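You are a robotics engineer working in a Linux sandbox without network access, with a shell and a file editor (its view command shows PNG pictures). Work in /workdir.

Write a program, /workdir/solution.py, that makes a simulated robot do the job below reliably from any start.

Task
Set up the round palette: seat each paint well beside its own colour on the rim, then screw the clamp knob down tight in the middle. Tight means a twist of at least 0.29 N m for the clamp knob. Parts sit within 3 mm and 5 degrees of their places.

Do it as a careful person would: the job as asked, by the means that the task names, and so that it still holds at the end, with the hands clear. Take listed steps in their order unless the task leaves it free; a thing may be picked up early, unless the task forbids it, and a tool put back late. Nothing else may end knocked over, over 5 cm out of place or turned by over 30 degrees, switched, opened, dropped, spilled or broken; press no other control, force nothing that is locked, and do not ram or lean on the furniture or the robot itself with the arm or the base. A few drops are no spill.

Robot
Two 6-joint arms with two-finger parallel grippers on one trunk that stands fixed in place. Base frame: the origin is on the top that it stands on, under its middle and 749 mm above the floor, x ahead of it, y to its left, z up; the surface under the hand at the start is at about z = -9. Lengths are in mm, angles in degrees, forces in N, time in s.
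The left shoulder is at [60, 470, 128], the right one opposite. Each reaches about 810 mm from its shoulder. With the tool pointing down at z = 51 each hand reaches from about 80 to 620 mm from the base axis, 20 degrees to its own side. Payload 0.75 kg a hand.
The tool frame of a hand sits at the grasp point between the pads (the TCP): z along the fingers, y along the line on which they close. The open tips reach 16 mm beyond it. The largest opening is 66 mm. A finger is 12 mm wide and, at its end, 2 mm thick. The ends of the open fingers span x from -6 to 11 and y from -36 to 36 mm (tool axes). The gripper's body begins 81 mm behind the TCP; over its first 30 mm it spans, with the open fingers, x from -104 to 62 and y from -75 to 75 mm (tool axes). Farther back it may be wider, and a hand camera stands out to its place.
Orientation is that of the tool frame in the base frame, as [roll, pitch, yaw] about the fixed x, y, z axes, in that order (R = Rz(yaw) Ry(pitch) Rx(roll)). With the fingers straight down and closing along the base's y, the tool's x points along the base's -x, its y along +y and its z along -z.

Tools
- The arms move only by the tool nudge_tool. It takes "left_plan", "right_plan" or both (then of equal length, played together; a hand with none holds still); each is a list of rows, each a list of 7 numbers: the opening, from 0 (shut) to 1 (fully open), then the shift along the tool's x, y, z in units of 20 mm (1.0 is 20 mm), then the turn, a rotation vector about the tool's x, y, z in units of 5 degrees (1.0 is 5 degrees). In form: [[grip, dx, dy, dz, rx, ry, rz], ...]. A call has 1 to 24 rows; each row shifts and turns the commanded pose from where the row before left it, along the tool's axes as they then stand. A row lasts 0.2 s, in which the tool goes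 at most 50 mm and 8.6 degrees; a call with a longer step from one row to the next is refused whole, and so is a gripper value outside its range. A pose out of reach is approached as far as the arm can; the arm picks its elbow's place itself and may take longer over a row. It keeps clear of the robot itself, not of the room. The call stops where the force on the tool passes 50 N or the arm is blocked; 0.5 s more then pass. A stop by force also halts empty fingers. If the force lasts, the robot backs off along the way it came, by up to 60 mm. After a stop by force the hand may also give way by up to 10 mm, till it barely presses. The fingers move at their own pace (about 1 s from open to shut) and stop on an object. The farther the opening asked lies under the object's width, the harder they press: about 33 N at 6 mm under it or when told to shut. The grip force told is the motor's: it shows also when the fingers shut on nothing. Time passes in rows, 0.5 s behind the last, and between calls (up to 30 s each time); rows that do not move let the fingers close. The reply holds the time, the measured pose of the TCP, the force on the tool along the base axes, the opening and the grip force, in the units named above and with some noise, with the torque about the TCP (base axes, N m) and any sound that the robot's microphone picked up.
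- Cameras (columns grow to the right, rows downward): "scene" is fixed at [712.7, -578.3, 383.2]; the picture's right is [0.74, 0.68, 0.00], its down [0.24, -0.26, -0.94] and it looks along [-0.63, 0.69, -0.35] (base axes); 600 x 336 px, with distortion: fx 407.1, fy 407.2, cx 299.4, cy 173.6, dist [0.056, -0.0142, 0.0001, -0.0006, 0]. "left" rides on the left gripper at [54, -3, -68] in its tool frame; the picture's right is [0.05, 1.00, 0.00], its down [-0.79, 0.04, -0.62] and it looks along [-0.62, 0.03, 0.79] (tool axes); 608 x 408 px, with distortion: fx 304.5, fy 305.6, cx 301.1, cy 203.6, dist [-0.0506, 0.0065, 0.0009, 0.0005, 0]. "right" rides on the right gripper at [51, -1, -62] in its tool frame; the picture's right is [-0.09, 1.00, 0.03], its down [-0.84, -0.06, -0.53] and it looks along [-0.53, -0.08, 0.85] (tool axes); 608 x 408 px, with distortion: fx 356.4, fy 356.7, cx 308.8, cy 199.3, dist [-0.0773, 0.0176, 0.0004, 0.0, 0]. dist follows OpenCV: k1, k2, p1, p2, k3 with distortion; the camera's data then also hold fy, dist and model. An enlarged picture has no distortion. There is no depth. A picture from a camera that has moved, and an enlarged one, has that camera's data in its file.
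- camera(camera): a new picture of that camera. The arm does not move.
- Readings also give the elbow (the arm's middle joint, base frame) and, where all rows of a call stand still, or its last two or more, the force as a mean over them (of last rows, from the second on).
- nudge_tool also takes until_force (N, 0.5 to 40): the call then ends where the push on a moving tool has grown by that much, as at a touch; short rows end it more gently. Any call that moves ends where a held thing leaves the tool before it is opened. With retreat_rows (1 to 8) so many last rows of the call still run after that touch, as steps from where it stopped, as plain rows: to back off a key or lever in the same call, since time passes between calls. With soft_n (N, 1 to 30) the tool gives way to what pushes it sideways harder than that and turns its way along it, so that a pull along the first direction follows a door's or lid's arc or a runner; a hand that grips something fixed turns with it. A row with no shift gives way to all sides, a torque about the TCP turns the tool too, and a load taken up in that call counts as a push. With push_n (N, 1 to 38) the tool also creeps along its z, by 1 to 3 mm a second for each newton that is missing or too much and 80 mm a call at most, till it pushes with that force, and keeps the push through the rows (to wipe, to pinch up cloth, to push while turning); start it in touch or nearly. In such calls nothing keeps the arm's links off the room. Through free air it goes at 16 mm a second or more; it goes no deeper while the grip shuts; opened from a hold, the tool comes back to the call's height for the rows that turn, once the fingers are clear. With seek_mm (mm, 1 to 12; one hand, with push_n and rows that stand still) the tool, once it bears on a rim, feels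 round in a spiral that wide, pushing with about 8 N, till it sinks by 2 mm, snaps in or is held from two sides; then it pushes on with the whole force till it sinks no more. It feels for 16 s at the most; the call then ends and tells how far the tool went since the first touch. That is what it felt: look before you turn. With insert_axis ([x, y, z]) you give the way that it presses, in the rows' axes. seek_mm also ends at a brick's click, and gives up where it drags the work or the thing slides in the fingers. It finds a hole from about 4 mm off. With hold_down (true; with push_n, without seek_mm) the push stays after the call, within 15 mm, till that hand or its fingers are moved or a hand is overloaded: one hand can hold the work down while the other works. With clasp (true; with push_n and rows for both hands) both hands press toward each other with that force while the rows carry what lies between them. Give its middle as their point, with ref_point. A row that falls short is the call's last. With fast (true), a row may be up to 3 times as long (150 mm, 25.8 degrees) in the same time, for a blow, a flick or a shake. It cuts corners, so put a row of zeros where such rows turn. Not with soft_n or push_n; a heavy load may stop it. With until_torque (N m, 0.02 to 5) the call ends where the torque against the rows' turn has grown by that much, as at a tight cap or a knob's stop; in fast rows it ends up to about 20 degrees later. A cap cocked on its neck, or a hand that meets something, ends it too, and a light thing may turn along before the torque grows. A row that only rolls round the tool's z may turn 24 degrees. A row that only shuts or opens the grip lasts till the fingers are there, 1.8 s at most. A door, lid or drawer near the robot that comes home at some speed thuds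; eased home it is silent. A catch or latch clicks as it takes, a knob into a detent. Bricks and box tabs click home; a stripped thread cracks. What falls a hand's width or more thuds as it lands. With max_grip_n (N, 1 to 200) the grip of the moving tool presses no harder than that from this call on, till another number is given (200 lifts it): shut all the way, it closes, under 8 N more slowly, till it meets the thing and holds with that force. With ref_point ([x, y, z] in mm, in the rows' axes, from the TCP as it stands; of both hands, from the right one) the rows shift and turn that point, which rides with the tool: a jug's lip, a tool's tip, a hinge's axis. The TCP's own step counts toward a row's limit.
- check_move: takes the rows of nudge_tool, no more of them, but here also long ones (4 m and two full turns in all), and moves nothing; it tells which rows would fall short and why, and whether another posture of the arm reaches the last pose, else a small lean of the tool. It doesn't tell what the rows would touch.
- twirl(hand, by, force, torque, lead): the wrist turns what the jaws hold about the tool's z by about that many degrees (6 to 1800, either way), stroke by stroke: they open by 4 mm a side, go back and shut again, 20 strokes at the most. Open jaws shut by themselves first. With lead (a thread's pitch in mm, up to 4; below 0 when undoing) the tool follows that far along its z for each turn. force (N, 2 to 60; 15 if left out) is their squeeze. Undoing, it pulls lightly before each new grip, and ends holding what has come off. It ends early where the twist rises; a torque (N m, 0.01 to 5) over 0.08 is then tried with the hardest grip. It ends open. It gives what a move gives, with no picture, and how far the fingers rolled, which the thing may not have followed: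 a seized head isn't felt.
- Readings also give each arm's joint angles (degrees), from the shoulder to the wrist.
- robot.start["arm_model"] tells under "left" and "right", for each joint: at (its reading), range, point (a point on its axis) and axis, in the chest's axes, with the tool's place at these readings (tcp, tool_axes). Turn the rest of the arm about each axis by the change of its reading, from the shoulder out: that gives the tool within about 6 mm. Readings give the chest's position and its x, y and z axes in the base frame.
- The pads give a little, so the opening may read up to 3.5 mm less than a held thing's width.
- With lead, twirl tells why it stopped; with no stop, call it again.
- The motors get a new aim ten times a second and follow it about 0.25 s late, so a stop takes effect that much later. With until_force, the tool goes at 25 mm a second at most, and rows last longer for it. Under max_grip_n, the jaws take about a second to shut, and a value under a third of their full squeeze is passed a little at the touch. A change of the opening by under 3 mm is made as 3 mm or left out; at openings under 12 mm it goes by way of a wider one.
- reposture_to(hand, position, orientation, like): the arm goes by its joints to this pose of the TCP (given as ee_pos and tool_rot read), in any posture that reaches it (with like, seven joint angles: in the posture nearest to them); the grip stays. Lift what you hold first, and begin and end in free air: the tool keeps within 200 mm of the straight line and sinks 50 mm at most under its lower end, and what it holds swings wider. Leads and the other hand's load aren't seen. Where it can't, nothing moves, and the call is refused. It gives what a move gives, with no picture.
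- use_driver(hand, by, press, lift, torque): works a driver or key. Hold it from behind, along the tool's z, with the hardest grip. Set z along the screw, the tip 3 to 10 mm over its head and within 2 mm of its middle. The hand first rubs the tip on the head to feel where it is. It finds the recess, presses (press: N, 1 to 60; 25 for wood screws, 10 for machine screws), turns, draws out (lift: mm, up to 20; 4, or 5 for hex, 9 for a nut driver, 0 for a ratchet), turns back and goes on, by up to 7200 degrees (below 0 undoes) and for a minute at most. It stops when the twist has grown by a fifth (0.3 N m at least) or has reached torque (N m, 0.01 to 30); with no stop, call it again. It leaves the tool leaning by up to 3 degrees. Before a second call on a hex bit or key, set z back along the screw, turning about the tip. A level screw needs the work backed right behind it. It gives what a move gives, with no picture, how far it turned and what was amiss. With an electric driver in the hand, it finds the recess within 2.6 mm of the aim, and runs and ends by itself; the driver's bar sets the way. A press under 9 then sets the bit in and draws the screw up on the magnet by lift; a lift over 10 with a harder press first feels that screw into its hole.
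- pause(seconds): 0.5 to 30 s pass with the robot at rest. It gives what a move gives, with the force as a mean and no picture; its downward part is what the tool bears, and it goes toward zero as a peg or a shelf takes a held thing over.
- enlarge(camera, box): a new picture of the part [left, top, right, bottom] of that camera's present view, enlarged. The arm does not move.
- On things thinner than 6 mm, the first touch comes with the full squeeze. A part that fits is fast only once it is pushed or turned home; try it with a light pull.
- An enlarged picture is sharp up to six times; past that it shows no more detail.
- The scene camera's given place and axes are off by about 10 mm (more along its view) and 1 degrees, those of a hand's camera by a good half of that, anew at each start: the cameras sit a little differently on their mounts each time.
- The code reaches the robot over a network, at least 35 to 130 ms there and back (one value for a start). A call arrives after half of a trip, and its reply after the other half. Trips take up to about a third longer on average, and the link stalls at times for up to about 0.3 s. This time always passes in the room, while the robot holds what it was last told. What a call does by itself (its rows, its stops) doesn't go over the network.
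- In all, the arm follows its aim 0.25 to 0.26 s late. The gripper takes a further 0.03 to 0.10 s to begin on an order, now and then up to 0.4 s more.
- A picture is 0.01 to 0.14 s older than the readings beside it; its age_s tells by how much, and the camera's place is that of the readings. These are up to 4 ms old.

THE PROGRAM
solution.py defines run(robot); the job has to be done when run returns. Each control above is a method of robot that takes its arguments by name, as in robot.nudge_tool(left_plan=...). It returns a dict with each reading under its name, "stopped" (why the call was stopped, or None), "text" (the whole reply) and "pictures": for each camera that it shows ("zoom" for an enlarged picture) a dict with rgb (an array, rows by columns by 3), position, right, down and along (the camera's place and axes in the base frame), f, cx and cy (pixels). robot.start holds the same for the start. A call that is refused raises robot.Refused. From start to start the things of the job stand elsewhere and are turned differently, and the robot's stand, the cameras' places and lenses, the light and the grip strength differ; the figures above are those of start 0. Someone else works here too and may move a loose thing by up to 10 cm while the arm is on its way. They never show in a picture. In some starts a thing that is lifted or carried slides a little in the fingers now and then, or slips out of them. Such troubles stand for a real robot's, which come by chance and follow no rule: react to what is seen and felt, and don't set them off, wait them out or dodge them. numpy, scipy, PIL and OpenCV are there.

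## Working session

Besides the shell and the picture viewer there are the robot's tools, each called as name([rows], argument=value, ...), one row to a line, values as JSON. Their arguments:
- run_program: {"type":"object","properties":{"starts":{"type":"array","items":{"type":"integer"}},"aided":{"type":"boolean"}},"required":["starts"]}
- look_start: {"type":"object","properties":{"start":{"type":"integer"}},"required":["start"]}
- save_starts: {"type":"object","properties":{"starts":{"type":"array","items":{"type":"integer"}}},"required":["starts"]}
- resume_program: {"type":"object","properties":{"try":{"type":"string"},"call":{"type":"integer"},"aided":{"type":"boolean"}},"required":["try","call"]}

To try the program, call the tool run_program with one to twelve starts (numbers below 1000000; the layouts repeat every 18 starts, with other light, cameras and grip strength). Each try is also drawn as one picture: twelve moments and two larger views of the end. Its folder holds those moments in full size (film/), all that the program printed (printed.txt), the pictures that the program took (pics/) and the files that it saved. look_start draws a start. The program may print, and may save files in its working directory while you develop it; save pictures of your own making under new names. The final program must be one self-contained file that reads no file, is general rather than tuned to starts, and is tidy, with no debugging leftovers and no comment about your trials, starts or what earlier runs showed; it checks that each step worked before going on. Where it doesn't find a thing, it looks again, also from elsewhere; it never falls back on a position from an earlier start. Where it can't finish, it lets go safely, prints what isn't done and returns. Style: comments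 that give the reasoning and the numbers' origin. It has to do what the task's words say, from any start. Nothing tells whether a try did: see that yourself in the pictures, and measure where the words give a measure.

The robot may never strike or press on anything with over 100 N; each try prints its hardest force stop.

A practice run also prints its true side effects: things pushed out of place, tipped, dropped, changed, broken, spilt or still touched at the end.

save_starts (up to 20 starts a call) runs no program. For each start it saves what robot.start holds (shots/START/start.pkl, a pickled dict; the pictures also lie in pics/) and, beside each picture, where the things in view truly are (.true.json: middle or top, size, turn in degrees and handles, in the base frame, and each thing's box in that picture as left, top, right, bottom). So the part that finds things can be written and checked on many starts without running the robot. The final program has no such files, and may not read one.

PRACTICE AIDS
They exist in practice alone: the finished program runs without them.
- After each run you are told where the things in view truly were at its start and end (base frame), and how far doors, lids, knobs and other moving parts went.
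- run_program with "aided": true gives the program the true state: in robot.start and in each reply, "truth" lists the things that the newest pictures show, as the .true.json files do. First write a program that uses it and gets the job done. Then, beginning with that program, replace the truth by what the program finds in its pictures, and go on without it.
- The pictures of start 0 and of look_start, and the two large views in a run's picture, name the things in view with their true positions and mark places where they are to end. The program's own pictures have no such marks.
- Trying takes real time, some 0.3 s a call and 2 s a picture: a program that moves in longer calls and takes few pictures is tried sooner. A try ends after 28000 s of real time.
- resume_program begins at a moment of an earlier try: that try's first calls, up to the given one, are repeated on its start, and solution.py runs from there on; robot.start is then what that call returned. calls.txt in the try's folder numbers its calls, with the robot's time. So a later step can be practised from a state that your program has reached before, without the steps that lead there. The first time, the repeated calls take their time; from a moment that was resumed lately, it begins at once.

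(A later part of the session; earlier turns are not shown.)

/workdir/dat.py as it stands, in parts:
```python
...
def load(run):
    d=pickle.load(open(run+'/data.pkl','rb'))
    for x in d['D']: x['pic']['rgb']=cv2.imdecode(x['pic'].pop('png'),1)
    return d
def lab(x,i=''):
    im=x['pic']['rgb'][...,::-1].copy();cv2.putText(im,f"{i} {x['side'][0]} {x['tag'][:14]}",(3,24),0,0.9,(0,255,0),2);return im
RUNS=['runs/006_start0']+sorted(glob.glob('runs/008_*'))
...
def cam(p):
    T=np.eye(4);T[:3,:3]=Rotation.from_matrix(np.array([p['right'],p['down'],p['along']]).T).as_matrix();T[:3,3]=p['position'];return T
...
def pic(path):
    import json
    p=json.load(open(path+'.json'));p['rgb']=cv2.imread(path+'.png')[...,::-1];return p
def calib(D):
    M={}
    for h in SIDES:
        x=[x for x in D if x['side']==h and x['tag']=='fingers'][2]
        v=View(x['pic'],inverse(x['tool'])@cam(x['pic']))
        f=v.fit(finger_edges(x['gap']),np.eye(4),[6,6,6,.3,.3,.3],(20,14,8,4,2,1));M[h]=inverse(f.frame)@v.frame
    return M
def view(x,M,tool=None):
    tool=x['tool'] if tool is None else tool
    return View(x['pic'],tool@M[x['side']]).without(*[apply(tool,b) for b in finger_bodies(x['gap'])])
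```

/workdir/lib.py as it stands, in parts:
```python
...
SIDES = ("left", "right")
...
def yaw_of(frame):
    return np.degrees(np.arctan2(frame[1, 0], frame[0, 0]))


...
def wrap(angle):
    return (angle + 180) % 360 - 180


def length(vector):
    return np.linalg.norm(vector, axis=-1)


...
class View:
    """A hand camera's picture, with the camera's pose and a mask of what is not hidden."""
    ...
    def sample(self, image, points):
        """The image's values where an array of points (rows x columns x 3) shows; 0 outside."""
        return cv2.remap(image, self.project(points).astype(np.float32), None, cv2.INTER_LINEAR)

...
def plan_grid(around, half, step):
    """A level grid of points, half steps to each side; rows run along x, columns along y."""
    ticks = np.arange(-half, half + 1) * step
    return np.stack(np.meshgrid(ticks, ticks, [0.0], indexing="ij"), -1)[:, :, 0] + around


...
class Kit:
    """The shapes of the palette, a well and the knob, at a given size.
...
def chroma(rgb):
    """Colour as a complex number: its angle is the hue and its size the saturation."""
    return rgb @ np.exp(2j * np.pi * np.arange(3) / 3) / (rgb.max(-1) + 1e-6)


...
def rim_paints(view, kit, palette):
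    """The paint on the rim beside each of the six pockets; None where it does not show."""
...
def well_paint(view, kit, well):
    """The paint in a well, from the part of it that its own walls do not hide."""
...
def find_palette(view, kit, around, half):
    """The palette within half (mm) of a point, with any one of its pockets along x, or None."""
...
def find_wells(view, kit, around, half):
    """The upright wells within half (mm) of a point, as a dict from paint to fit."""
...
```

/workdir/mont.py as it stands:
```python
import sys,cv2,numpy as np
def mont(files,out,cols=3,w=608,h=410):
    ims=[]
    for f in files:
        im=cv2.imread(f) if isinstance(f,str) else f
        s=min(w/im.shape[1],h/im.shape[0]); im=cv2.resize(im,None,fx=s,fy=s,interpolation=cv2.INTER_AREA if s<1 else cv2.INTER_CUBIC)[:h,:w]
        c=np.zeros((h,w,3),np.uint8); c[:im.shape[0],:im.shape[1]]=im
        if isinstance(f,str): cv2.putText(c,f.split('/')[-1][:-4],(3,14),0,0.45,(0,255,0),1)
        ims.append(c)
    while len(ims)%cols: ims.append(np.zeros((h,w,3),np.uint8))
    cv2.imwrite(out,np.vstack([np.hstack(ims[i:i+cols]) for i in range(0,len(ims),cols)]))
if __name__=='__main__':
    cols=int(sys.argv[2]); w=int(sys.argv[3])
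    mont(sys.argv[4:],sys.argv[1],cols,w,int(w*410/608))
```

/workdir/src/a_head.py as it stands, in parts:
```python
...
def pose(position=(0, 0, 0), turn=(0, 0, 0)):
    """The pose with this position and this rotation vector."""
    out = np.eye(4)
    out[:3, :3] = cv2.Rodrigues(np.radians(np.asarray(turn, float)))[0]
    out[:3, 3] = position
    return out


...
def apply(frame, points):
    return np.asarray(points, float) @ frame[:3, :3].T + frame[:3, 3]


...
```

```bash
cd /workdir && cat src/c_view.py src/d_shapes.py
```

```text
# ------------------------------------------------------------------------------------------
# Pictures, and fitting a shape's edges to them
# ------------------------------------------------------------------------------------------

BRIGHT, WHITE, VIVID = range(3)     # picture layers: greatest channel, least channel, saturation


class Edges:
    """Sample points on a shape's edges, in its own frame.

    The layer falls off in the direction `across`. With a width, the point lies in the middle of
    a strip that wide, and the layer falls off on both sides.
    """

    FIELDS = ("points", "along", "across", "layer", "width")

    def __init__(self, points, along, across, layer, width=0.0):
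        self.points = np.asarray(points, float)
        self.along = np.broadcast_to(along, self.points.shape)
        self.across = np.broadcast_to(across, self.points.shape)
        self.layer = np.broadcast_to(layer, len(self.points))
        self.width = np.broadcast_to(width, len(self.points))

    def __add__(self, other):
        return Edges(*(np.concatenate([getattr(self, f), getattr(other, f)]) for f in self.FIELDS))

    def __getitem__(self, which):
        return Edges(*(getattr(self, f)[which] for f in self.FIELDS))

    @staticmethod
    def circle(radius, z, angles, layer, outward=1):
        return Edges(polar(radius, angles, z), polar(1, angles + 90), polar(outward, angles), layer)

    @staticmethod
    def line(start, end, count, layer, width=0.0, across=None):
        start, end = np.asarray(start, float), np.asarray(end, float)
        along = (end - start) / length(end - start)
        points = start + np.outer((np.arange(count) + 0.5) / count, end - start)
        return Edges(points, along, np.cross(along, [0, 0, 1]) if across is None else across, layer, width)


class View:
    """A hand camera's picture, with the camera's pose and a mask of what is not hidden."""

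    def __init__(self, picture, frame):
        self.frame = frame
        self.focal = np.array([picture["f"], picture.get("fy", picture["f"])])
        self.middle = np.array([picture["cx"], picture["cy"]])
        self.distortion = picture.get("dist", np.zeros(5))
        self.rgb = cv2.GaussianBlur(picture["rgb"].astype(np.float32), (0, 0), 0.7)
        most, least = self.rgb.max(2), self.rgb.min(2)
        # Dividing by the surroundings makes a contrast the same in light and shade; the offsets
        # keep the grain in dark parts from counting.
        light, pale = (cv2.GaussianBlur(layer, (0, 0), 14) for layer in (most, least))
        self.layers = np.dstack([most / (light + 20), least / (pale + 40), (most - least) / (light + 20)])
        self.clear = np.ones(most.shape, np.uint8)

    def project(self, points):
        p = apply(inverse(self.frame), points)
        xy = p[..., :2] / np.maximum(p[..., 2:], 1.0)
        x, y = xy[..., 0], xy[..., 1]
        k1, k2, p1, p2, k3 = self.distortion
        r2 = np.minimum(x * x + y * y, 2.5)     # the lens model holds within the picture only
        radial = 1 + r2 * (k1 + r2 * (k2 + r2 * k3))
        bent = np.stack([x * radial + 2 * p1 * x * y + p2 * (r2 + 2 * x * x),
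                         y * radial + 2 * p2 * x * y + p1 * (r2 + 2 * y * y)], -1)
        return np.clip(bent * self.focal + self.middle, -5000, 5000)

    def sample(self, image, points):
        """The image's values where an array of points (rows x columns x 3) shows; 0 outside."""
        return cv2.remap(image, self.project(points).astype(np.float32), None, cv2.INTER_LINEAR)

    def without(self, *bodies, margin=3):
        """A copy of this view in which whatever lies behind these convex bodies counts as hidden."""
        other = copy.copy(self)
        other.clear = self.clear.copy()
        for corners in bodies:
            hull = cv2.convexHull(np.round(self.project(corners)).astype(np.int32))
            cv2.fillConvexPoly(other.clear, hull, 0)
            cv2.polylines(other.clear, [hull], True, 0, 2 * margin)
        return other

    def pixel_size(self, point):
        return length(np.asarray(point) - self.frame[:3, 3]) / self.focal[0]

    def contrast(self, edges, frame, offsets, blur):
        """Each edge's contrast at these offsets across it, and whether that spot can be seen."""
        half = edges.width[:, None] / 2
        rows = np.arange(len(half))

        def spots(more):
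            return apply(frame, edges.points[:, None] + edges.across[:, None] * (offsets + more)[..., None])

        def value(more):
            return self.sample(self.layers, spots(more))[rows, :, edges.layer]

        inner = np.where(half > 0, np.maximum(half - blur, 0), -blur)
        fall, rise = value(inner) - value(half + blur), value(-inner) - value(-half - blur)
        strip = np.sqrt(np.maximum(fall, 0) * np.maximum(rise, 0))
        clear = self.clear.astype(np.float32)
        seen = np.minimum(self.sample(clear, spots(half + blur)), self.sample(clear, spots(-half - blur))) > 0.99
        return np.where(half > 0, strip, fall) * seen, seen

    def match(self, edges, frame, reach):
        """Seek each edge within reach (mm). Gives those found, their pixels, and how many showed."""
        pixel = self.pixel_size(apply(frame, edges.points.mean(0)))
        reach = max(reach, 2.5 * pixel)
        steps = int(min(reach / (0.5 * pixel), 24))
        offsets = np.linspace(-reach, reach, 2 * steps + 1)
        contrast, seen = self.contrast(edges, frame, offsets, max(1.2 * pixel, reach / steps))
        inside = contrast[:, 1:-1]
        peaks = (inside >= contrast[:, :-2]) & (inside > contrast[:, 2:]) & seen[:, :-2] & seen[:, 2:]
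        best = 1 + np.argmax(peaks * inside * (1 - 0.6 * (offsets[1:-1] / reach) ** 2), axis=1)
        rows = np.arange(len(best))
        before, top, after = (contrast[rows, best + k] for k in (-1, 0, 1))
        found = peaks[rows, best - 1] & (top > 0.045) & seen[:, steps]      # grain stays under 0.045
        exact = offsets[best] + reach / steps * (after - before) / np.maximum(4 * top - 2 * before - 2 * after, 1e-6)
        pixels = self.project(apply(frame, edges.points + edges.across * exact[:, None]))
        return edges[found], pixels[found], int(seen[:, steps].sum())

    def misses(self, edges, frame, pixels):
        """How many pixels the edges lie beside where they were found."""
        at = self.project(apply(frame, edges.points))
        along = self.project(apply(frame, edges.points + edges.along)) - at
        off = pixels - at
        return (along[:, 0] * off[:, 1] - along[:, 1] * off[:, 0]) / (length(along) + 1e-9)

    def fit(self, edges, guess, spread, reaches=(6, 4, 2.5, 1.5, 1.2)):
        """The pose near the guess at which the edges lie on the picture's.

        `spread` is how far off the guess may be: shifts and turns along its own x, y and z.
        """
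        spread = np.asarray(spread, float)
        change = np.zeros(6)

        def placed(v):
            return guess @ pose((v * spread)[:3], (v * spread)[3:])

        for reach in reaches:
            found, pixels, shown = self.match(edges, placed(change), reach)
            if len(pixels) < 8:
                return Fit(guess, 0.0, shown / len(edges.points))
            pixel = self.pixel_size(apply(placed(change), found.points.mean(0)))
            for tolerance in np.maximum(np.array([0.5, 0.25, 0.2]) * reach / pixel, 0.7):
                miss = self.misses(found, placed(change), pixels)
                slope = np.stack([self.misses(found, placed(change + 0.01 * e), pixels) - miss
                                  for e in np.eye(6)], 1) / 0.01
                weighted = slope.T / (1 + (miss / tolerance) ** 2)
                change -= np.linalg.solve(weighted @ slope + np.eye(6), weighted @ miss + change)
        close = np.abs(self.misses(found, placed(change), pixels)) < max(1.0, 0.6 / pixel)
        return Fit(placed(change), close.sum() / max(shown, 1), shown / len(edges.points))

    def search(self, edges, around, half, yaws, count=1, step=1.5):
        """The best few level poses of a flat shape within half (mm) of a point, by trying all."""
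        rim = int(length(edges.points[:, :2]).max() / step) + 2
        inner = int(half / step)
        grid = plan_grid(around, inner + rim, step)
        plan = cv2.GaussianBlur(self.sample(self.layers, grid)[..., edges.layer[0]], (0, 0), 0.6)
        clear = cv2.erode(self.sample(self.clear, grid), np.ones((7, 7), np.uint8))
        size = 2 * inner + 1

        @functools.cache
        def strength(direction):
            down, right = polar(2.0, direction)[:2]
            fall, rise = (plan - cv2.warpAffine(plan, np.array([[1, 0, k * right], [0, 1, k * down]]), None)
                          for k in (-1, 1))
            # The cap makes a whole faint outline count for more than a few strong edges.
            edge = np.clip(np.minimum(fall, rise) if edges.width[0] else fall - rise, 0, 0.2) / 0.2
            return cv2.GaussianBlur(cv2.dilate(edge * clear, np.ones((3, 3), np.uint8)), (0, 0), 0.8)

        scores = np.zeros((len(yaws), size, size), np.float32)
        for score, yaw in zip(scores, yaws):
            corners = np.round(apply(turn(z=yaw), edges.points)[:, :2] / step).astype(int) + rim
            directions = np.degrees(np.arctan2(edges.across[:, 1], edges.across[:, 0])) + yaw
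            for (i, j), direction in zip(corners, np.round(directions / 20) % 18 * 20):
                score += strength(direction)[i:i + size, j:j + size]
        best, found = scores.max(0) / len(edges.points), []
        while len(found) < count and best.max() > 0.25:
            i, j = np.unravel_index(best.argmax(), best.shape)
            found.append(pose(grid[i + rim, j + rim], (0, 0, yaws[scores[:, i, j].argmax()])))
            cv2.circle(best, (int(j), int(i)), int(6 / step), 0, -1)
        return found


def plan_grid(around, half, step):
    """A level grid of points, half steps to each side; rows run along x, columns along y."""
    ticks = np.arange(-half, half + 1) * step
    return np.stack(np.meshgrid(ticks, ticks, [0.0], indexing="ij"), -1)[:, :, 0] + around


# support: the part of the edges in sight that were found; shown: the part that was in sight
Fit = collections.namedtuple("Fit", "frame support shown")
# ------------------------------------------------------------------------------------------
# Shapes. The numbers are proportions measured in close pictures, for a palette 190 mm across;
# the kit's real size is measured anew and multiplies them all.
# ------------------------------------------------------------------------------------------

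# A finger's outline from the hand camera, in the tool's frame with the jaws shut: down its near
# outer ridge, along the end of its tip, and up its far inner ridge.
FINGER = np.array([[13.4, 13.9, -11.8], [8.5, 0, 16.2], [-1.9, -0.1, 16.2], [-13.5, 3.1, -15.8]])
FINGERTIP = np.array([3.3, 0.0, 16.2])      # the middle of the tip's end


def finger_edges(gap):
    edges = []
    for side in (-1, 1):
        ridge, near, far, back = (FINGER + [0, gap / 2, 0]) * [1, side, 1]
        edges += [Edges.line(ridge, near, 24, BRIGHT, across=[-1, 0, 0])[:-1],
                  Edges.line(near, far, 10, BRIGHT, across=[0, side, 0])[1:],
                  Edges.line(far, back, 24, BRIGHT, across=[0, side, 0])]
    return sum(edges[1:], edges[0])


def finger_bodies(gap):
    """Convex pieces that together cover the fingers as the hand camera sees them."""
    blade = np.r_[FINGER, [[15.5, 21, -26], [-22, 5, -40], [-22, 5, -55], [15, 25, -55]]]
    root = np.array([[14.5, 15, -22], [14.5, 29, -22], [19, 30, -35], [19, 30, -55], [-10, 15, -55]])
    return [(body + [0, gap / 2, 0]) * [1, side, 1] for side in (-1, 1) for body in (blade, root)]


class Kit:
    """The shapes of the palette, a well and the knob, at a given size.

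    The palette's frame is at its middle, level with the rim, with a pocket along x. A well's is in
    the middle of its top, x towards the curved wall. The knob's is in the middle of its underside.
    """

    def __init__(self, size=1.0):
        s = self.size = size
        self.radius, self.rim_height, self.pocket_depth = 95 * s, 23 * s, 8.5 * s
        self.stud_top = 25 * s
        self.well_height, self.wall, self.paint_depth = 22.2 * s, 3.2 * s, 9.5 * s
        self.seat_radius = 43.3 * s
        self.flange_radius, self.flange_height = 26 * s, 3 * s
        self.head_radius, self.knob_height = 15 * s, 23.1 * s

        # The printed ring is bright against the grey dish, and vivid against its white margin.
        angles = np.arange(2.0, 360, 4)
        painted = angles[np.abs((angles + 30) % 60 - 30) < 23]
        self.ring = (Edges.circle(70.7 * s, 0, angles, BRIGHT, -1) + Edges.circle(93.25 * s, 0, angles[::2], BRIGHT)
                     + Edges.circle(71.65 * s, 0, painted, VIVID, -1) + Edges.circle(92.6 * s, 0, painted, VIVID))
        ribs = [Edges.line(polar(22 * s, a, -1.2 * s), polar(66 * s, a, -1.2 * s), 10, BRIGHT, 2 * s)
                for a in range(30, 360, 60)]
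        gaps = [Edges.line(polar(73 * s, a + k * 4.7), polar(91 * s, a + k * 4.7), 3, VIVID, across=polar(k, a - 90))
                for a in range(30, 360, 60) for k in (-1, 1)]
        self.palette = sum(ribs + gaps, self.ring + Edges.circle(11.6 * s, 9 * s, angles[::5], BRIGHT))

        # The middle line of a well's wall, whose top is whiter than anything beside it.
        half = np.array([[-23.27, -7.73, 0], [15.93, -30.23, 0], [21.54, -15.5, 0]])
        self.corners = np.r_[half, [[23.27, 0, 0]], half[::-1] * [1, -1, 1]] * s
        strips = []
        for a, b in zip(self.corners, np.roll(self.corners, -1, 0)):
            inset = 2 * (b - a) / length(b - a)
            strips.append(Edges.line(a + inset, b - inset, int(length(b - a) / s / 2.5) - 1, WHITE, self.wall))
        strip = self.well_strip = sum(strips[1:], strips[0])
        outer, inner = (Edges(strip.points + k * strip.across * self.wall / 2, strip.along, k * strip.across, WHITE)
                        for k in (1, -1))
        self.well = outer + inner
        self.well_body = np.r_[self.corners * 1.08, self.corners * 1.08 - [0, 0, self.well_height]]

    def seat(self, pocket):
        """A seated well's pose in the palette's frame."""
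        return turn(z=60 * pocket) @ shift(self.seat_radius, 0, self.well_height - self.pocket_depth)

    def knob(self, eye):
        """The knob's dark outline as seen from this point of its own frame."""
        angles = np.arange(0.0, 360, 5)
        low, high = 0.5, self.knob_height - 1.2 * self.size     # both edges are chamfered
        parts = []
        for radius, near_z, far_z in ((self.flange_radius, low, self.flange_height), (self.head_radius, high, high)):
            near = polar(1, angles) @ eye > radius
            parts.append(Edges.circle(radius, np.where(near, near_z, far_z), angles, BRIGHT, -1))
        flange, head = parts

        def radius_at(points, z):       # how far from the axis the line of sight passes at height z
            return length((eye + (points - eye) * ((z - eye[2]) / (points[:, 2] - eye[2]))[:, None])[:, :2])

        return (flange[np.minimum(radius_at(flange.points, high), radius_at(flange.points, high / 2))
                       > self.head_radius + 1]
                + head[radius_at(head.points, self.flange_height) > self.flange_radius + 1])
```

```bash
cd /workdir && cat src/e_find.py src/exp_data.py; cat dat.py; cat err3.py
```

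```text
# ------------------------------------------------------------------------------------------
# Finding the things in a picture
# ------------------------------------------------------------------------------------------

# The paints' hues in degrees, once the light's colour cast is taken out.
PAINTS = {"scarlet": 4, "gamboge": 39, "lemon yellow": 55, "phthalo blue": 208, "ultramarine": 235,
          "permanent rose": 342}


def chroma(rgb):
    """Colour as a complex number: its angle is the hue and its size the saturation."""
    return rgb @ np.exp(2j * np.pi * np.arange(3) / 3) / (rgb.max(-1) + 1e-6)


def paint_name(colours, whites):
    """The paint that these pixels show, judged against white pixels beside them, or None."""
    if len(colours) < 5 or len(whites) < 3:
        return None
    colour = chroma(np.median(colours, 0) / (np.median(whites, 0) + 1))
    error, name = min((abs(wrap(np.degrees(np.angle(colour)) - hue)), name) for name, hue in PAINTS.items())
    return name if abs(colour) > 0.3 and error < 16 else None


def colours_at(view, points):
    points = points.reshape(1, -1, 3)
    return view.sample(view.rgb, points)[view.sample(view.clear, points) > 0] if points.size else []


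def rim_paints(view, kit, palette):
    """The paint on the rim beside each of the six pockets; None where it does not show."""
    def patch(angles):
        return colours_at(view, apply(palette, polar(np.array([[77], [82], [87]]) * kit.size, angles)))

    whites = patch(np.arange(30, 360, 60))
    return [paint_name(patch(60 * k + np.arange(-18, 19, 4)), whites) for k in range(6)]


def well_paint(view, kit, well):
    """The paint in a well, from the part of it that its own walls do not hide."""
    eye = apply(inverse(well), view.frame[:3, 3])
    points = plan_grid([0, 0, -kit.paint_depth], 10, 3).reshape(-1, 3)
    at_top = points + (eye - points) * kit.paint_depth / (eye[2] + kit.paint_depth)
    strip = kit.well_strip

    def inside(p):
        return np.all(np.einsum("pkd,kd->pk", p[:, None] - strip.points, strip.across) < -3.5, axis=1)

    return paint_name(colours_at(view, apply(well, points[inside(points) & inside(at_top)])),
                      colours_at(view, apply(well, strip.points)))


def find_palette(view, kit, around, half):
    """The palette within half (mm) of a point, with any one of its pockets along x, or None."""
    step = 3.0
    rim = int(kit.radius / step)
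    grid = plan_grid(around, int(half / step) + rim, step)
    colour = chroma(view.sample(view.rgb, grid) + 20) * view.sample(view.clear, grid)
    # The rim is a colour wheel: nothing else has a hue that goes once round along a ring.
    place = plan_grid(0, rim, step) @ [1, 1j, 0]
    ring = np.exp(1j * np.angle(place)) * (np.abs(np.abs(place) - 82 * kit.size) < 12)
    score = np.maximum(*(np.abs(fftconvolve(colour, kernel, "same")) for kernel in (ring, ring.conj())))
    guess = pose(grid[np.unravel_index(score.argmax(), score.shape)])
    guess = view.fit(kit.ring, guess, (15, 15, 20, 3, 3, 0.1), (18, 12, 8, 5, 3)).frame
    # The white gaps between the colours lie beside the ribs.
    circle = apply(guess, polar(np.array([[78], [82], [86]]) * kit.size, np.arange(360)))
    vivid = np.where(view.sample(view.clear, circle), view.sample(view.layers, circle)[..., VIVID], np.nan).mean(0)
    dip = np.minimum(np.roll(vivid, 8), np.roll(vivid, -8)) - (np.roll(vivid, 2) + np.roll(vivid, -2)) / 2
    gap = np.nan_to_num(dip).reshape(6, 60).sum(0).argmax()
    found = view.fit(kit.palette, guess @ turn(z=gap - 30), (10, 10, 20, 3, 3, 3), (4, 2.5, 1.5, 1.2))
    paints = set(rim_paints(view, kit, found.frame)) - {None}
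    return found if found.support > 0.45 and len(paints) >= 3 else None


def find_wells(view, kit, around, half):
    """The upright wells within half (mm) of a point, as a dict from paint to fit."""
    wells = {}
    for guess in view.search(kit.well_strip[::2], around, half, np.arange(0, 360, 8), 3 + int(half / 25)):
        if well_paint(view, kit, guess):
            found = view.fit(kit.well_strip, guess, (6, 6, 10, 2, 2, 6), (5, 3))
            found = view.fit(kit.well, level(found.frame), (6, 6, 6, 1.5, 1.5, 6), (2, 1.5, 1.2))
            paint = well_paint(view, kit, found.frame)
            if paint and found.support > 0.65 and found.shown > 0.55:
                wells[paint] = max(found, wells.get(paint, found), key=lambda f: f.support * f.shown)
    return wells


def fit_knob(view, kit, guess, spread, reaches=(6, 4, 2.5, 1.5, 1.2)):
    return view.fit(kit.knob(apply(inverse(guess), view.frame[:3, 3])), guess, spread, reaches)


def find_knob(view, kit, around, half):
    """The knob within half (mm) of a point, or None: a dark disc with no colour of its own."""
    disc = Edges.circle(kit.flange_radius, 0, np.arange(0, 360, 10), BRIGHT, -1)
    fits = []
    for guess in view.search(disc, around, half, [0], 4 + int(half / 25)):
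        found = fit_knob(view, kit, guess, (6, 6, 4, 0.7, 0.7, 0.1))
        inside, outside = (colours_at(view, apply(found.frame, polar(kit.flange_radius * np.c_[radii], range(0, 360, 15))))
                           for radii in ([0.2, 0.5, 0.8], [1.3, 1.6]))
        if found.support > 0.55 and found.shown > 0.6 and len(inside) and len(outside):
            darkness = np.percentile(inside.max(1), 80) / np.median(outside.max(1))
            if darkness < 1 and np.median(np.abs(chroma(inside + 20))) < 0.25:
                fits.append(found)
    return max(fits, key=lambda f: f.support * f.shown, default=None)
import pickle
def run(robot):
    np.set_printoptions(suppress=True,linewidth=200,precision=2)
    T={t['name']:t for t in robot.start['truth']}
    arms={s:Arm(robot,s) for s in SIDES}
    D=[];M=[]
    of=Arm.follow
    def fol(self,poses,**o):
        b,s=self.angles,self.slack
        r=of(self,poses,**o)
        M.append((self.side,b,s,self.chain.solve(poses[-1]),self.angles,len(poses),(inverse(self.tool)@poses[-1])[:3,3]))
        if r: print('STOP',r)
        return r
    Arm.follow=fol
    def snap(a,tag):
        r=robot.camera(camera=a.side);p=dict(r['pictures'][a.side])
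        for t in r['truth']: T[t['name']]=t
        p['png']=cv2.imencode('.png',p.pop('rgb'))[1]
        D.append(dict(tag=tag,side=a.side,pic=p,tool=a.tool,q=a.angles,slack=a.slack,gap=a.gap,truth=dict(T)))
    def go(a,t,fine=False):
        if not a.chain.reaches(t): return False
        P=a.swing(a.tool,t)
        c=robot.check_move(**{a.side+'_plan':a.rows(P[::-1][::4][::-1],a.tool)})['text']
        if 'every row' not in c: print(a.side,t[:3,3],c);return False
        a.follow(P)
        a.settle(t,0.7 if fine else 3)
        return True
    def park(a):
        y=1 if a.side=='left' else -1
        go(a,pointing_down([310,y*420,250],-y*12))
    for a in arms.values(): park(a)
    for a in arms.values():
        y=1 if a.side=='left' else -1
        snap(a,'park')
        for r,b,z,l in [(180,30,300,25),(180,80,300,25),(370,85,280,20),(370,45,280,20)]:
            t=pointing_down(a.chain.shoulder*[1,1,0]+polar(r,-y*b,z),-y*b,l-10)
            if go(a,t): snap(a,'survey')
            else: print('no',r,b,z,a.chain.solve(t))
        go(a,pointing_down([480,y*330,150],-y*15));snap(a,'fingers')
        for g in (0,40,20):
            a.grip(g);snap(a,'fingers')
        a.grip(66)
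        pal=np.array(T['round palette']['centre']);o=pal-a.chain.shoulder;b=np.degrees(np.arctan2(o[1],o[0]))
        for d,z,h,l in [(-30,220,0,0),(-30,120,0,0),(0,110,90,0),(0,120,160,15),(0,110,-90,0),(0,60,-30,0),(-66,45,-90,0)]:
            if go(a,pointing_down(pal+polar(d,b,z),b+h,l),True): snap(a,'palette')
        a.follow(a.straight(a.tool,shift(z=50)@a.tool))
        for n,t in list(T.items()):
            if ('paint' in n or 'clamp' in n) and t['centre'][1]*y>0:
                c=np.array(t['centre']);c[2]=t['foot_top_z'][1]
                if 'paint' in n: c=c+polar(t['size'][1]/2-1,t['yaw']+90)
                C=[pointing_down(c,t['yaw']+k) for k in (0,180)]
                g=min(C,key=lambda t:abs(a.chain.solve(t)[5]))
                a.opening=20 if 'paint' in n else 50
                if go(a,shift(z=90)@g): snap(a,'high '+n)
                else: continue
                if go(a,shift(z=42)@g,True): snap(a,'low '+n)
                a.follow(a.straight(a.tool,shift(z=90)@g))
        a.opening=66
        park(a)
    pickle.dump(dict(D=D,M=M,start={k:v for k,v in robot.start.items() if k!='pictures'}),open('data.pkl','wb'))
import pickle,cv2,numpy as np,glob
np.set_printoptions(suppress=True,linewidth=200,precision=2)
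def load(run):
    d=pickle.load(open(run+'/data.pkl','rb'))
    for x in d['D']: x['pic']['rgb']=cv2.imdecode(x['pic'].pop('png'),1)
    return d
def lab(x,i=''):
    im=x['pic']['rgb'][...,::-1].copy();cv2.putText(im,f"{i} {x['side'][0]} {x['tag'][:14]}",(3,24),0,0.9,(0,255,0),2);return im
RUNS=['runs/006_start0']+sorted(glob.glob('runs/008_*'))
from lib import *
import mont
def cam(p):
    T=np.eye(4);T[:3,:3]=Rotation.from_matrix(np.array([p['right'],p['down'],p['along']]).T).as_matrix();T[:3,3]=p['position'];return T
def draw(v,pts,im=None,col=(0,255,0),z=1):
    if im is None: im=cv2.resize(v.rgb[...,::-1].astype(np.uint8),None,fx=z,fy=z,interpolation=cv2.INTER_CUBIC)
    for u in v.project(pts).reshape(-1,2): cv2.circle(im,tuple(np.round(((u+.5)*z-.5)*8).astype(int)),10,col,-1,cv2.LINE_AA,3)
    return im
def pic(path):
    import json
    p=json.load(open(path+'.json'));p['rgb']=cv2.imread(path+'.png')[...,::-1];return p
def calib(D):
    M={}
    for h in SIDES:
        x=[x for x in D if x['side']==h and x['tag']=='fingers'][2]
        v=View(x['pic'],inverse(x['tool'])@cam(x['pic']))
        f=v.fit(finger_edges(x['gap']),np.eye(4),[6,6,6,.3,.3,.3],(20,14,8,4,2,1));M[h]=inverse(f.frame)@v.frame
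    return M
def view(x,M,tool=None):
    tool=x['tool'] if tool is None else tool
    return View(x['pic'],tool@M[x['side']]).without(*[apply(tool,b) for b in finger_bodies(x['gap'])])
from dat import *
ALL=pickle.load(open('obs.pkl','rb'))
for use in ([0,1,2,3,4,5,6],[0,2,4,5]):
  Z=[]
  for r,A in ALL.items():
    C={h:Chain(A['start']['arm_model'][h],np.array(A['start']['chest position'])) for h in SIDES}
    O=[]
    for h in SIDES:
        P=[o for o in A['O'] if o['side']==h and o['tag']=='palette'];O+=[P[i] for i in use if i<len(P)]
    def seen(o,p):
        k=SIDES.index(o['side']);M=A['M'][o['side']];rel=inverse(M)@o['rel'];rel[:3,3]*=p[12]
        return C[o['side']].forward(o['q']+p[6*k:6*k+6])@shift(p[17])@M@rel,length(rel[:3,3])
    def res(p):
        out=[p[:12]/np.tile([1,.6,.6,2.7,1.3,2.4],2),[p[17]/1.]]
        for o in O:
            T,d=seen(o,p);e=inverse(pose(p[13:16],(0,0,p[16])))@T
            out+=[e[:3,3]/[.5,.5,d/200],turn_of(e)/.35]
        return np.concatenate(out)
    T=O[0]['obj'];s=least_squares(res,np.r_[np.zeros(12),1,T[:3,3],yaw_of(T),0],x_scale='jac');p=s.x
    W=np.array([np.r_[(seen(o,p)[0]-o['obj'])[:3,3],tilt_of(seen(o,p)[0])] for o in A['O'] if o['tag'].startswith('low')])
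    print(r[-7:],len(O),'size err %.3f'%(p[12]-1),'x %.2f'%p[17],'pal',p[13:16]-T[:3,3],'rms %.2f'%np.std(s.fun[13:]),'wells',np.abs(W).max(0),p[:12].round(1))
```

View /workdir/start0/pics/000_scene.png

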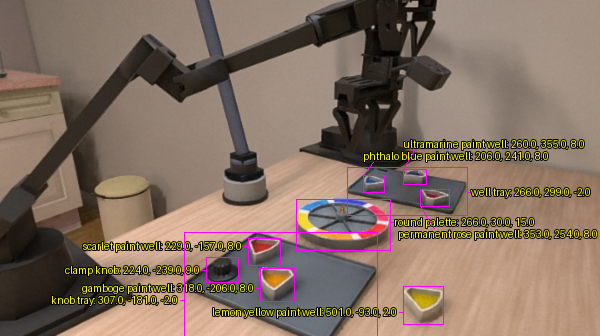

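```bash
cd /workdir && cat test1.py tab.py; ls runs; python3 - <<'E'
from dat import *
d=load(RUNS[0]);D=d['D']
print([(i,x['side'][0],x['tag']) for i,x in enumerate(D)])
mont.mont([lab(x,i) for i,x in enumerate(D) if x['side']=='right'][:24],'/tmp/m.png',4,400,268)
print(d['start']['truth'])
E
```

```text
from dat import *
import lib,time,sys
H=collections.defaultdict(list);last=[None]
op=lib.paint_name
def pn(c,w):
    n=op(c,w)
    if n: z=chroma(np.median(c,0)/(np.median(w,0)+1));H[(last[0],n)].append((wrap(np.degrees(np.angle(z))-PAINTS[n]),abs(z)))
    return n
lib.paint_name=pn
S=collections.defaultdict(list);bad=[]
for r in RUNS:
    D=load(r)['D'];M=calib(D)
    for i,x in enumerate(D):
        T=x['truth'];t=T['round palette'];K=Kit(t['size'][0]/190);v=view(x,M)
        def vis(t,rad): return v.sample(v.clear,(polar(rad,np.arange(0,360,20))+t['centre'])[None]).mean()*(length(t['centre']-v.frame[:3,3])<520)
        def rep(kind,t,f,rad):
            if f is None:
                if vis(t,rad)>0.9: print('MISS',r[-7:],i,x['tag'],t['name']);bad.append(draw(v,np.array([t['centre']]),lab(x,i)))
            elif length(f.frame[:2,3]-t['centre'][:2])>75: print('FALSE',r[-7:],i,x['tag'],t['name'],f.frame[:3,3],f[1:]);bad.append(draw(v,f.frame[:3,3],lab(x,i)))
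            else: S[kind].append(f.support)
        c=v.frame[:3,3]-v.frame[:3,2]*(v.frame[2,3]-17)/v.frame[2,2]
        if x['tag'] in('survey','palette'):
            last[0]='rim';t0=time.time();f=find_palette(v,Kit(),c,330);S['tp'].append(time.time()-t0);rep('pal',t,f,85)
            if f: S['yaw'].append(abs((yaw_of(f.frame)-t['yaw']+30)%60-30))
        if x['tag']=='survey' or 'paint' in x['tag']:
            last[0]='well';t0=time.time();W=find_wells(v,K,c,330 if x['tag']=='survey' else 130);S['tw'].append(time.time()-t0)
            for n in PAINTS:
                if n in W or x['tag']=='survey' or n in x['tag']: rep('well '+x['tag'][:3],T[n+' paint well'],W.get(n),35)
        if x['tag']=='survey' or 'clamp' in x['tag']:
            f=find_knob(v,K,c-[0,0,18],330 if x['tag']=='survey' else 130);rep('knob '+x['tag'][:3],T['clamp knob'],f,28)
for k,s in S.items(): print(k,len(s),np.percentile(s,[0,10,50,100]))
for k in sorted(H): print(k,np.percentile(np.array(H[k])[:,0],[0,3,50,97,100]),np.percentile(np.array(H[k])[:,1],[0,5,50]))
if bad: mont.mont(bad[:20],'pics/m.png',4,400,270)
import json,pickle,glob,numpy as np,cv2
ims=[]
for s in range(18):
    T={}
    for f in glob.glob(f'shots/{s}/pics/*.true.json'):
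        for t in json.load(open(f))['things']: T[t['name']]=t
    d=pickle.load(open(f'shots/{s}/start.pkl','rb'))
    print('==',s,d['left_ee_pos'],d['right_ee_pos'],'scene',d['pictures']['scene']['position'],d['pictures']['scene']['f'],d['pictures']['left']['f'],d['pictures']['right']['f'],[p['rgb'].shape for p in d['pictures'].values()])
    print('   ',' | '.join(f"{n[:7]} {[int(x) for x in t['centre']]} {int(t['yaw'])}"+(f" sz{[int(x) for x in t['size']]}" if ('well' not in n or 'scarlet' in n) and 'tray' not in n else '')+(f" TILT{t['tilt']}" if t['tilt'] else '') for n,t in T.items()))
    ims.append(d['pictures']['scene']['rgb'])
for k in range(2):
    g=np.vstack([np.hstack(ims[k*9+3*i:k*9+3*i+3]) for i in range(3)])
    cv2.imwrite(f'pics/scenes{k}.png',g[...,::-1])
002_start1
003_start0
004_start0
006_start0
007_start0
008_start1
008_start13
008_start14
008_start17
008_start21
008_start25
008_start34
008_start9
[(0, 'l', 'park'), (1, 'l', 'survey'), (2, 'l', 'survey'), (3, 'l', 'survey'), (4, 'l', 'survey'), (5, 'l', 'fingers'), (6, 'l', 'fingers'), (7, 'l', 'fingers'), (8, 'l', 'fingers'), (9, 'l', 'palette'), (10, 'l', 'palette'), (11, 'l', 'palette'), (12, 'l', 'palette'), (13, 'l', 'palette'), (14, 'l', 'palette'), (15, 'l', 'palette'), (16, 'l', 'high phthalo blue paint well'), (17, 'l', 'low phthalo blue paint well'), (18, 'l', 'high ultramarine paint well'), (19, 'l', 'low ultramarine paint well'), (20, 'l', 'high permanent rose paint well'), (21, 'l', 'low permanent rose paint well'), (22, 'r', 'park'), (23, 'r', 'survey'), (24, 'r', 'survey'), (25, 'r', 'survey'), (26, 'r', 'survey'), (27, 'r', 'fingers'), (28, 'r', 'fingers'), (29, 'r', 'fingers'), (30, 'r', 'fingers'), (31, 'r', 'palette'), (32, 'r', 'palette'), (33, 'r', 'palette'), (34, 'r', 'palette'),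 (35, 'r', 'palette'), (36, 'r', 'palette'), (37, 'r', 'palette'), (38, 'r', 'high scarlet paint well'), (39, 'r', 'low scarlet paint well'), (40, 'r', 'high gamboge paint well'), (41, 'r', 'low gamboge paint well'), (42, 'r', 'high clamp knob'), (43, 'r', 'low clamp knob')]
[{'name': 'round palette', 'centre': [266.0, 30.0, 15.0], 'size': [187.0, 187.0, 47.0], 'yaw': -66.0, 'tilt': 0, 'foot_top_z': [-9.0, 39.0]}, {'name': 'scarlet paint well', 'centre': [229.0, -157.0, 8.0], 'size': [64.0, 49.0, 22.0], 'yaw': -90.0, 'tilt': 0, 'foot_top_z': [-3.0, 19.0]}, {'name': 'gamboge paint well', 'centre': [318.0, -206.0, 8.0], 'size': [64.0, 49.0, 22.0], 'yaw': 156.0, 'tilt': 0, 'foot_top_z': [-3.0, 19.0]}, {'name': 'lemon yellow paint well', 'centre': [501.0, -93.0, 2.0], 'size': [64.0, 49.0, 22.0], 'yaw': -92.0, 'tilt': 0, 'foot_top_z': [-9.0, 13.0]}, {'name': 'phthalo blue paint well', 'centre': [206.0, 241.0, 8.0], 'size': [64.0, 49.0, 22.0], 'yaw': 118.0, 'tilt': 0, 'foot_top_z': [-3.0, 19.0]}, {'name': 'ultramarine paint well', 'centre': [260.0, 355.0, 8.0], 'size': [64.0, 49.0, 22.0], 'yaw': 80.0, 'tilt': 0, 'foot_top_z': [-3.0, 19.0]}, {'name': 'permanent rose paint well', 'centre': [353.0, 254.0, 8.0], 'size': [64.0, 49.0, 22.0], 'yaw': 9.0, 'tilt': 0, 'foot_top_z': [-3.0, 19.0]}, {'name': 'clamp knob', 'centre': [224.0, -239.0, 9.0], 'size': [51.0, 51.0, 23.0], 'yaw': 128.0, 'tilt': 0, 'foot_top_z': [-3.0, 20.0]}, {'name': 'knob tray', 'centre': [307.0, -181.0, -2.0], 'size': [192.0, 249.0, 12.0], 'yaw': -78.0, 'tilt': 0, 'foot_top_z': [-9.0, 4.0]}, {'name': 'well tray', 'centre': [266.0, 299.0, -2.0], 'size': [192.0, 249.0, 12.0], 'yaw': -77.0, 'tilt': 0, 'foot_top_z': [-9.0, 4.0]}]
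```

View /tmp/m.png

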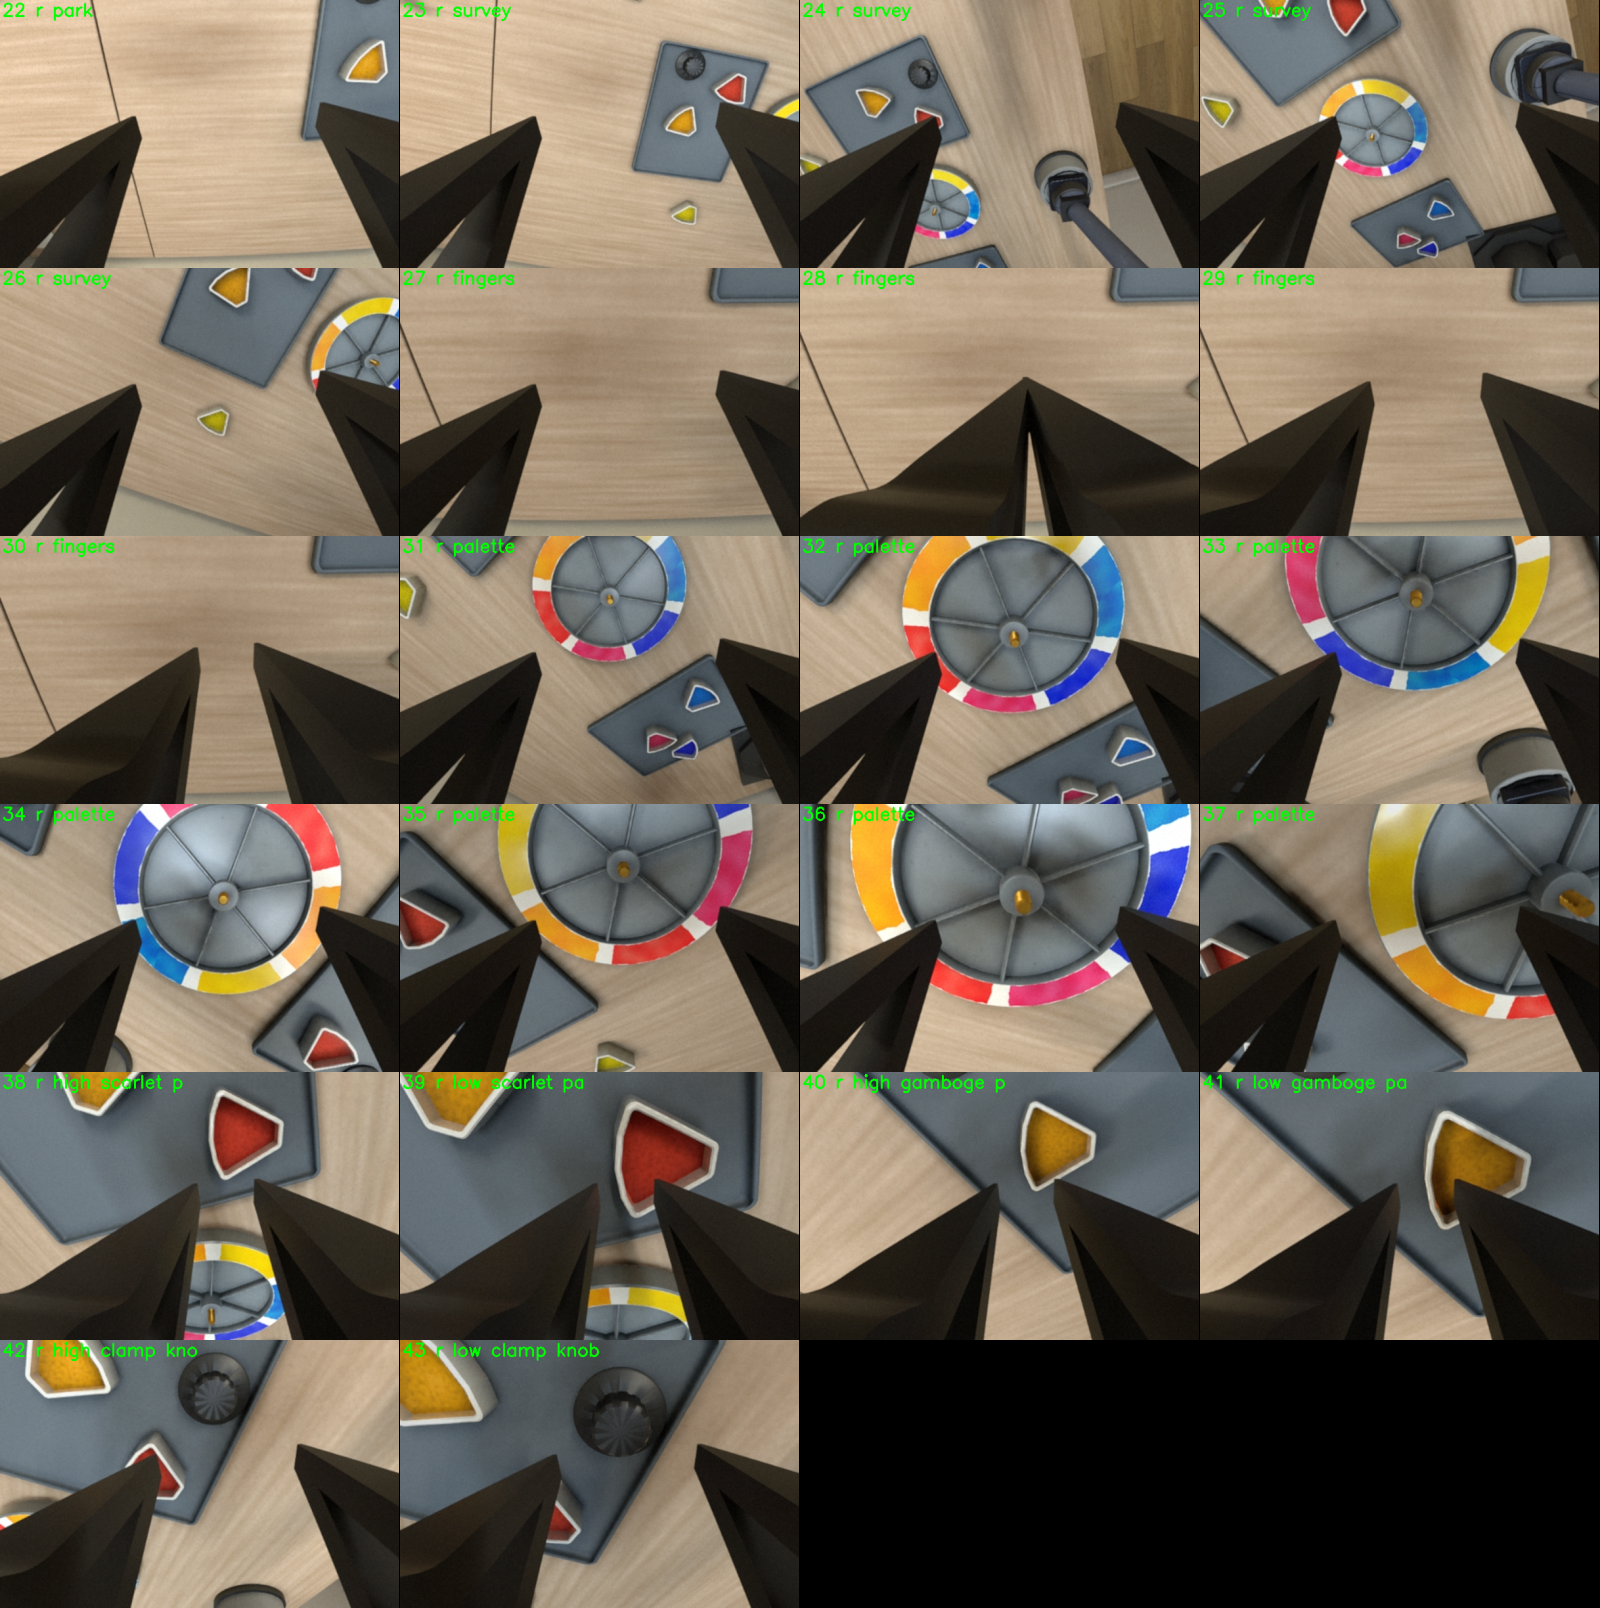

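```bash
cd /workdir && cat > hue1.py <<'E'
from dat import *
import lib
got=[]
op=lib.paint_name
def pn(c,w):
    got.append((np.array(c),np.array(w)));return op(c,w)
lib.paint_name=pn
ORDER=['scarlet','permanent rose','ultramarine','phthalo blue','lemon yellow','gamboge']
O=[]
for r in RUNS:
    D=load(r)['D'];M=calib(D)
    for i,x in enumerate(D):
        T=x['truth'];t=T['round palette'];K=Kit(t['size'][0]/190);v=view(x,M)
        c=v.frame[:3,3]-v.frame[:3,2]*(v.frame[2,3]-17)/v.frame[2,2]
        if x['tag'] in('survey','palette'):
            f=find_palette(v,Kit(),c,330)
            if f:
                got.clear();rim_paints(v,Kit(),f.frame)
                for k,g in enumerate(got):
                    n=ORDER[int(round((yaw_of(f.frame)+60*k-t['yaw']-60)/60))%6]
                    O.append((r[-7:],x['side'],'rim',x['tag'][:3],n,*g))
        if x['tag']=='survey' or 'paint' in x['tag']:
            W=find_wells(v,K,c,330 if x['tag']=='survey' else 130)
            for f in W.values():
                n=min(ORDER,key=lambda n:length(f.frame[:2,3]-T[n+' paint well']['centre'][:2])+abs(wrap(yaw_of(f.frame)-90-T[n+' paint well']['yaw'])))
                got.clear();well_paint(v,K,f.frame);O.append((r[-7:],x['side'],'well',x['tag'][:3],n,*got[0]))
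pickle.dump(O,open('hue.pkl','wb'))
E
python3 hue1.py; cat > hue2.py <<'E'
from dat import *
O=pickle.load(open('hue.pkl','rb'))
def hue(c):
    if len(c)<5: return np.nan
    ok=c.max(1)<250
    if ok.sum()<5: return np.nan
    return np.degrees(np.angle(chroma(np.median(c[ok],0))))
for r in sorted({o[0] for o in O}):
  for h in SIDES:
    s=f'{r} {h[0]} '
    for n in ['gamboge','lemon yellow','permanent rose','scarlet']:
        for kind in ('rim','well'):
            H=np.array([hue(o[5]) for o in O if o[:3]==(r,h,kind) and o[4]==n and len(o[5])>=5]);k=len(H);H=H[~np.isnan(H)]
            s+=(f'{kind[0]}{H.min():4.0f}{np.median(H):4.0f}{H.max():4.0f} {len(H)}/{k} ' if len(H) else f'{kind[0]} -{k}'.ljust(18))
        s+='|'
    print(s)
E
python3 hue2.py
```

```text
_start0 l r  40  47  52 5/9 w  40  40  40 1/1 |r  34  56  57 5/8 w  56  56  56 1/1 |r -24 -16 -14 4/6 w -13 -12 -11 5/5 |r   2   3   3 4/7 w   6   6   6 3/3 |
_start0 r r  34  36  39 6/7 w  39  40  41 5/5 |r  50  51  55 6/6 w  55  56  56 3/3 |r -18 -18 -16 7/7 w -14 -14 -14 1/1 |r   3   3   4 4/6 w   6   6   6 4/4 |
_start1 l r  52  56  58 4/6 w  45  46  47 4/4 |r  61  61  61 1/6 w  63  63  63 1/1 |r -14 -10  -7 2/5 w -10 -10 -10 1/1 |r  13  15  16 3/6 w  11  12  13 4/4 |
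_start1 r r  40  41  48 6/6 w -0              |r  49  56  60 6/6 w  54  55  56 5/5 |r -14 -12 -10 8/8 w -11  -9  -8 4/4 |r   9   9  11 6/6 w   8   8   8 1/1 |
_start9 l r  40  40  40 1/6 w  41  42  44 2/2 |r -6              w  55  56  57 4/4 |r -20 -15 -11 2/7 w -16 -15 -14 3/3 |r   7   7   8 3/8 w   5   5   5 4/4 |
_start9 r r  51  51  51 1/7 w  46  47  48 5/5 |r -6              w  64  64  64 1/1 |r  -9  -6  -5 4/5 w -12 -12 -12 1/1 |r  13  13  13 1/6 w  10  10  10 1/1 |
start13 l r  51  52  52 3/3 w  36  37  38 6/6 |r  48  51  54 3/5 w  52  52  52 1/1 |r  -7  -7  -7 1/5 w  -9  -7  -7 4/4 |r   9   9   9 3/6 w   8   8   9 5/5 |
start13 r r  41  51  52 3/7 w  41  41  41 1/1 |r  54  56  62 6/7 w  56  56  56 2/2 |r  -5  -5  -5 1/7 w -0              |r  13  14  14 2/8 w  12  12  12 1/1 |
start14 l r  45  48  51 2/7 w  37  38  39 4/4 |r  11  57  59 3/9 w  51  53  54 4/4 |r -11 -11 -11 1/7 w -16 -16 -16 1/1 |r   9  10  10 4/8 w   3   3   3 1/1 |
start14 r r  33  37  43 8/9 w  37  37  37 1/1 |r  44  53  54 8/8 w  52  52  52 1/1 |r -12 -11 -10 5/7 w -17 -16 -13 5/5 |r   7   9   9 7/8 w   3   4   4 5/5 |
start17 l r  55  63  70 2/7 w  39  40  41 6/6 |r -9              w  56  56  56 2/2 |r -10  -9  -8 3/7 w -0              |r   7   9  13 5/9 w   4   5   5 4/4 |
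start17 r r  35  36  38 5/6 w  38  38  38 1/1 |r  49  52  53 6/6 w  51  51  51 1/1 |r  -8  -7  -6 3/6 w -10  -9  -8 7/7 |r -24   9  11 5/6 w -0              |
start21 l r  42  42  42 1/8 w  35  36  38 4/4 |r -8              w  53  53  53 1/1 |r  -4  -4  -4 1/7 w -14 -14 -14 1/1 |r  11  11  11 1/8 w   5   5   5 1/1 |
start21 r r  32  39  43 9/10 w  39  39  39 1/1 |r  48  54  55 8/9 w  51  53  54 6/6 |r  -9  -8  -6 9/9 w -12 -11 -11 4/4 |r   8  10  10 8/8 w   4   5   5 6/6 |
start25 l r  45  48  55 7/7 w  38  38  39 4/4 |r  50  55  57 6/6 w -0              |r -19 -15 -10 6/6 w -16 -16 -16 1/1 |r   6   6   7 6/6 w   5   5   5 1/1 |
start25 r r  35  37  39 4/6 w  41  41  41 1/1 |r  51  52  57 6/6 w  53  54  55 4/4 |r -15 -15 -15 5/6 w -17 -16 -14 4/4 |r   5   6   7 6/8 w   4   5   5 4/4 |
start34 l r-176  61  63 10/10 w  42  42  42 1/1 |r-168  62 175 8/8 w  58  58  58 1/1 |r -27 -16 -14 8/8 w -17 -14 -13 3/3 |r   4   6   7 8/8 w   3   3   3 1/1 |
start34 r r  35  39  58 6/6 w  39  40  42 4/4 |r  61  62  62 3/5 w  54  56  56 3/3 |r -18 -17 -15 6/7 w -0              |r   4   6   7 6/6 w   3   3   4 5/5 |
```

```bash
cd /workdir && python3 - <<'E'
from dat import *
L=[]
for r,h in (('34','left'),('17','left'),('9','left'),('9','right')):
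    D=load('runs/008_start'+r)['D']
    L+=[lab(x,r) for x in D if x['side']==h and x['tag']=='palette'][:4]
mont.mont(L,'/tmp/m.png',4,330,222)
import json
out=[]
for s in range(36):
    p=pic(glob.glob(f'shots/{s}/pics/*scene.png')[0][:-4])
    T={t['name']:t for t in json.load(open(glob.glob(f'shots/{s}/pics/*scene.true.json')[0]))['things']}
    if 'round palette' not in T: print(s,'none');continue
    t=T['round palette'];v=View(p,cam(p))
    g=apply(pose([*t['centre'][:2],t['foot_top_z'][0]+23],(0,0,t['yaw'])),plan_grid(0,55,2.6))
    out.append(v.sample(v.rgb,g)[...,::-1].astype(np.uint8))
mont.mont(out,'/tmp/m2.png',9,111,111)
E
```

```text
(no output)
```

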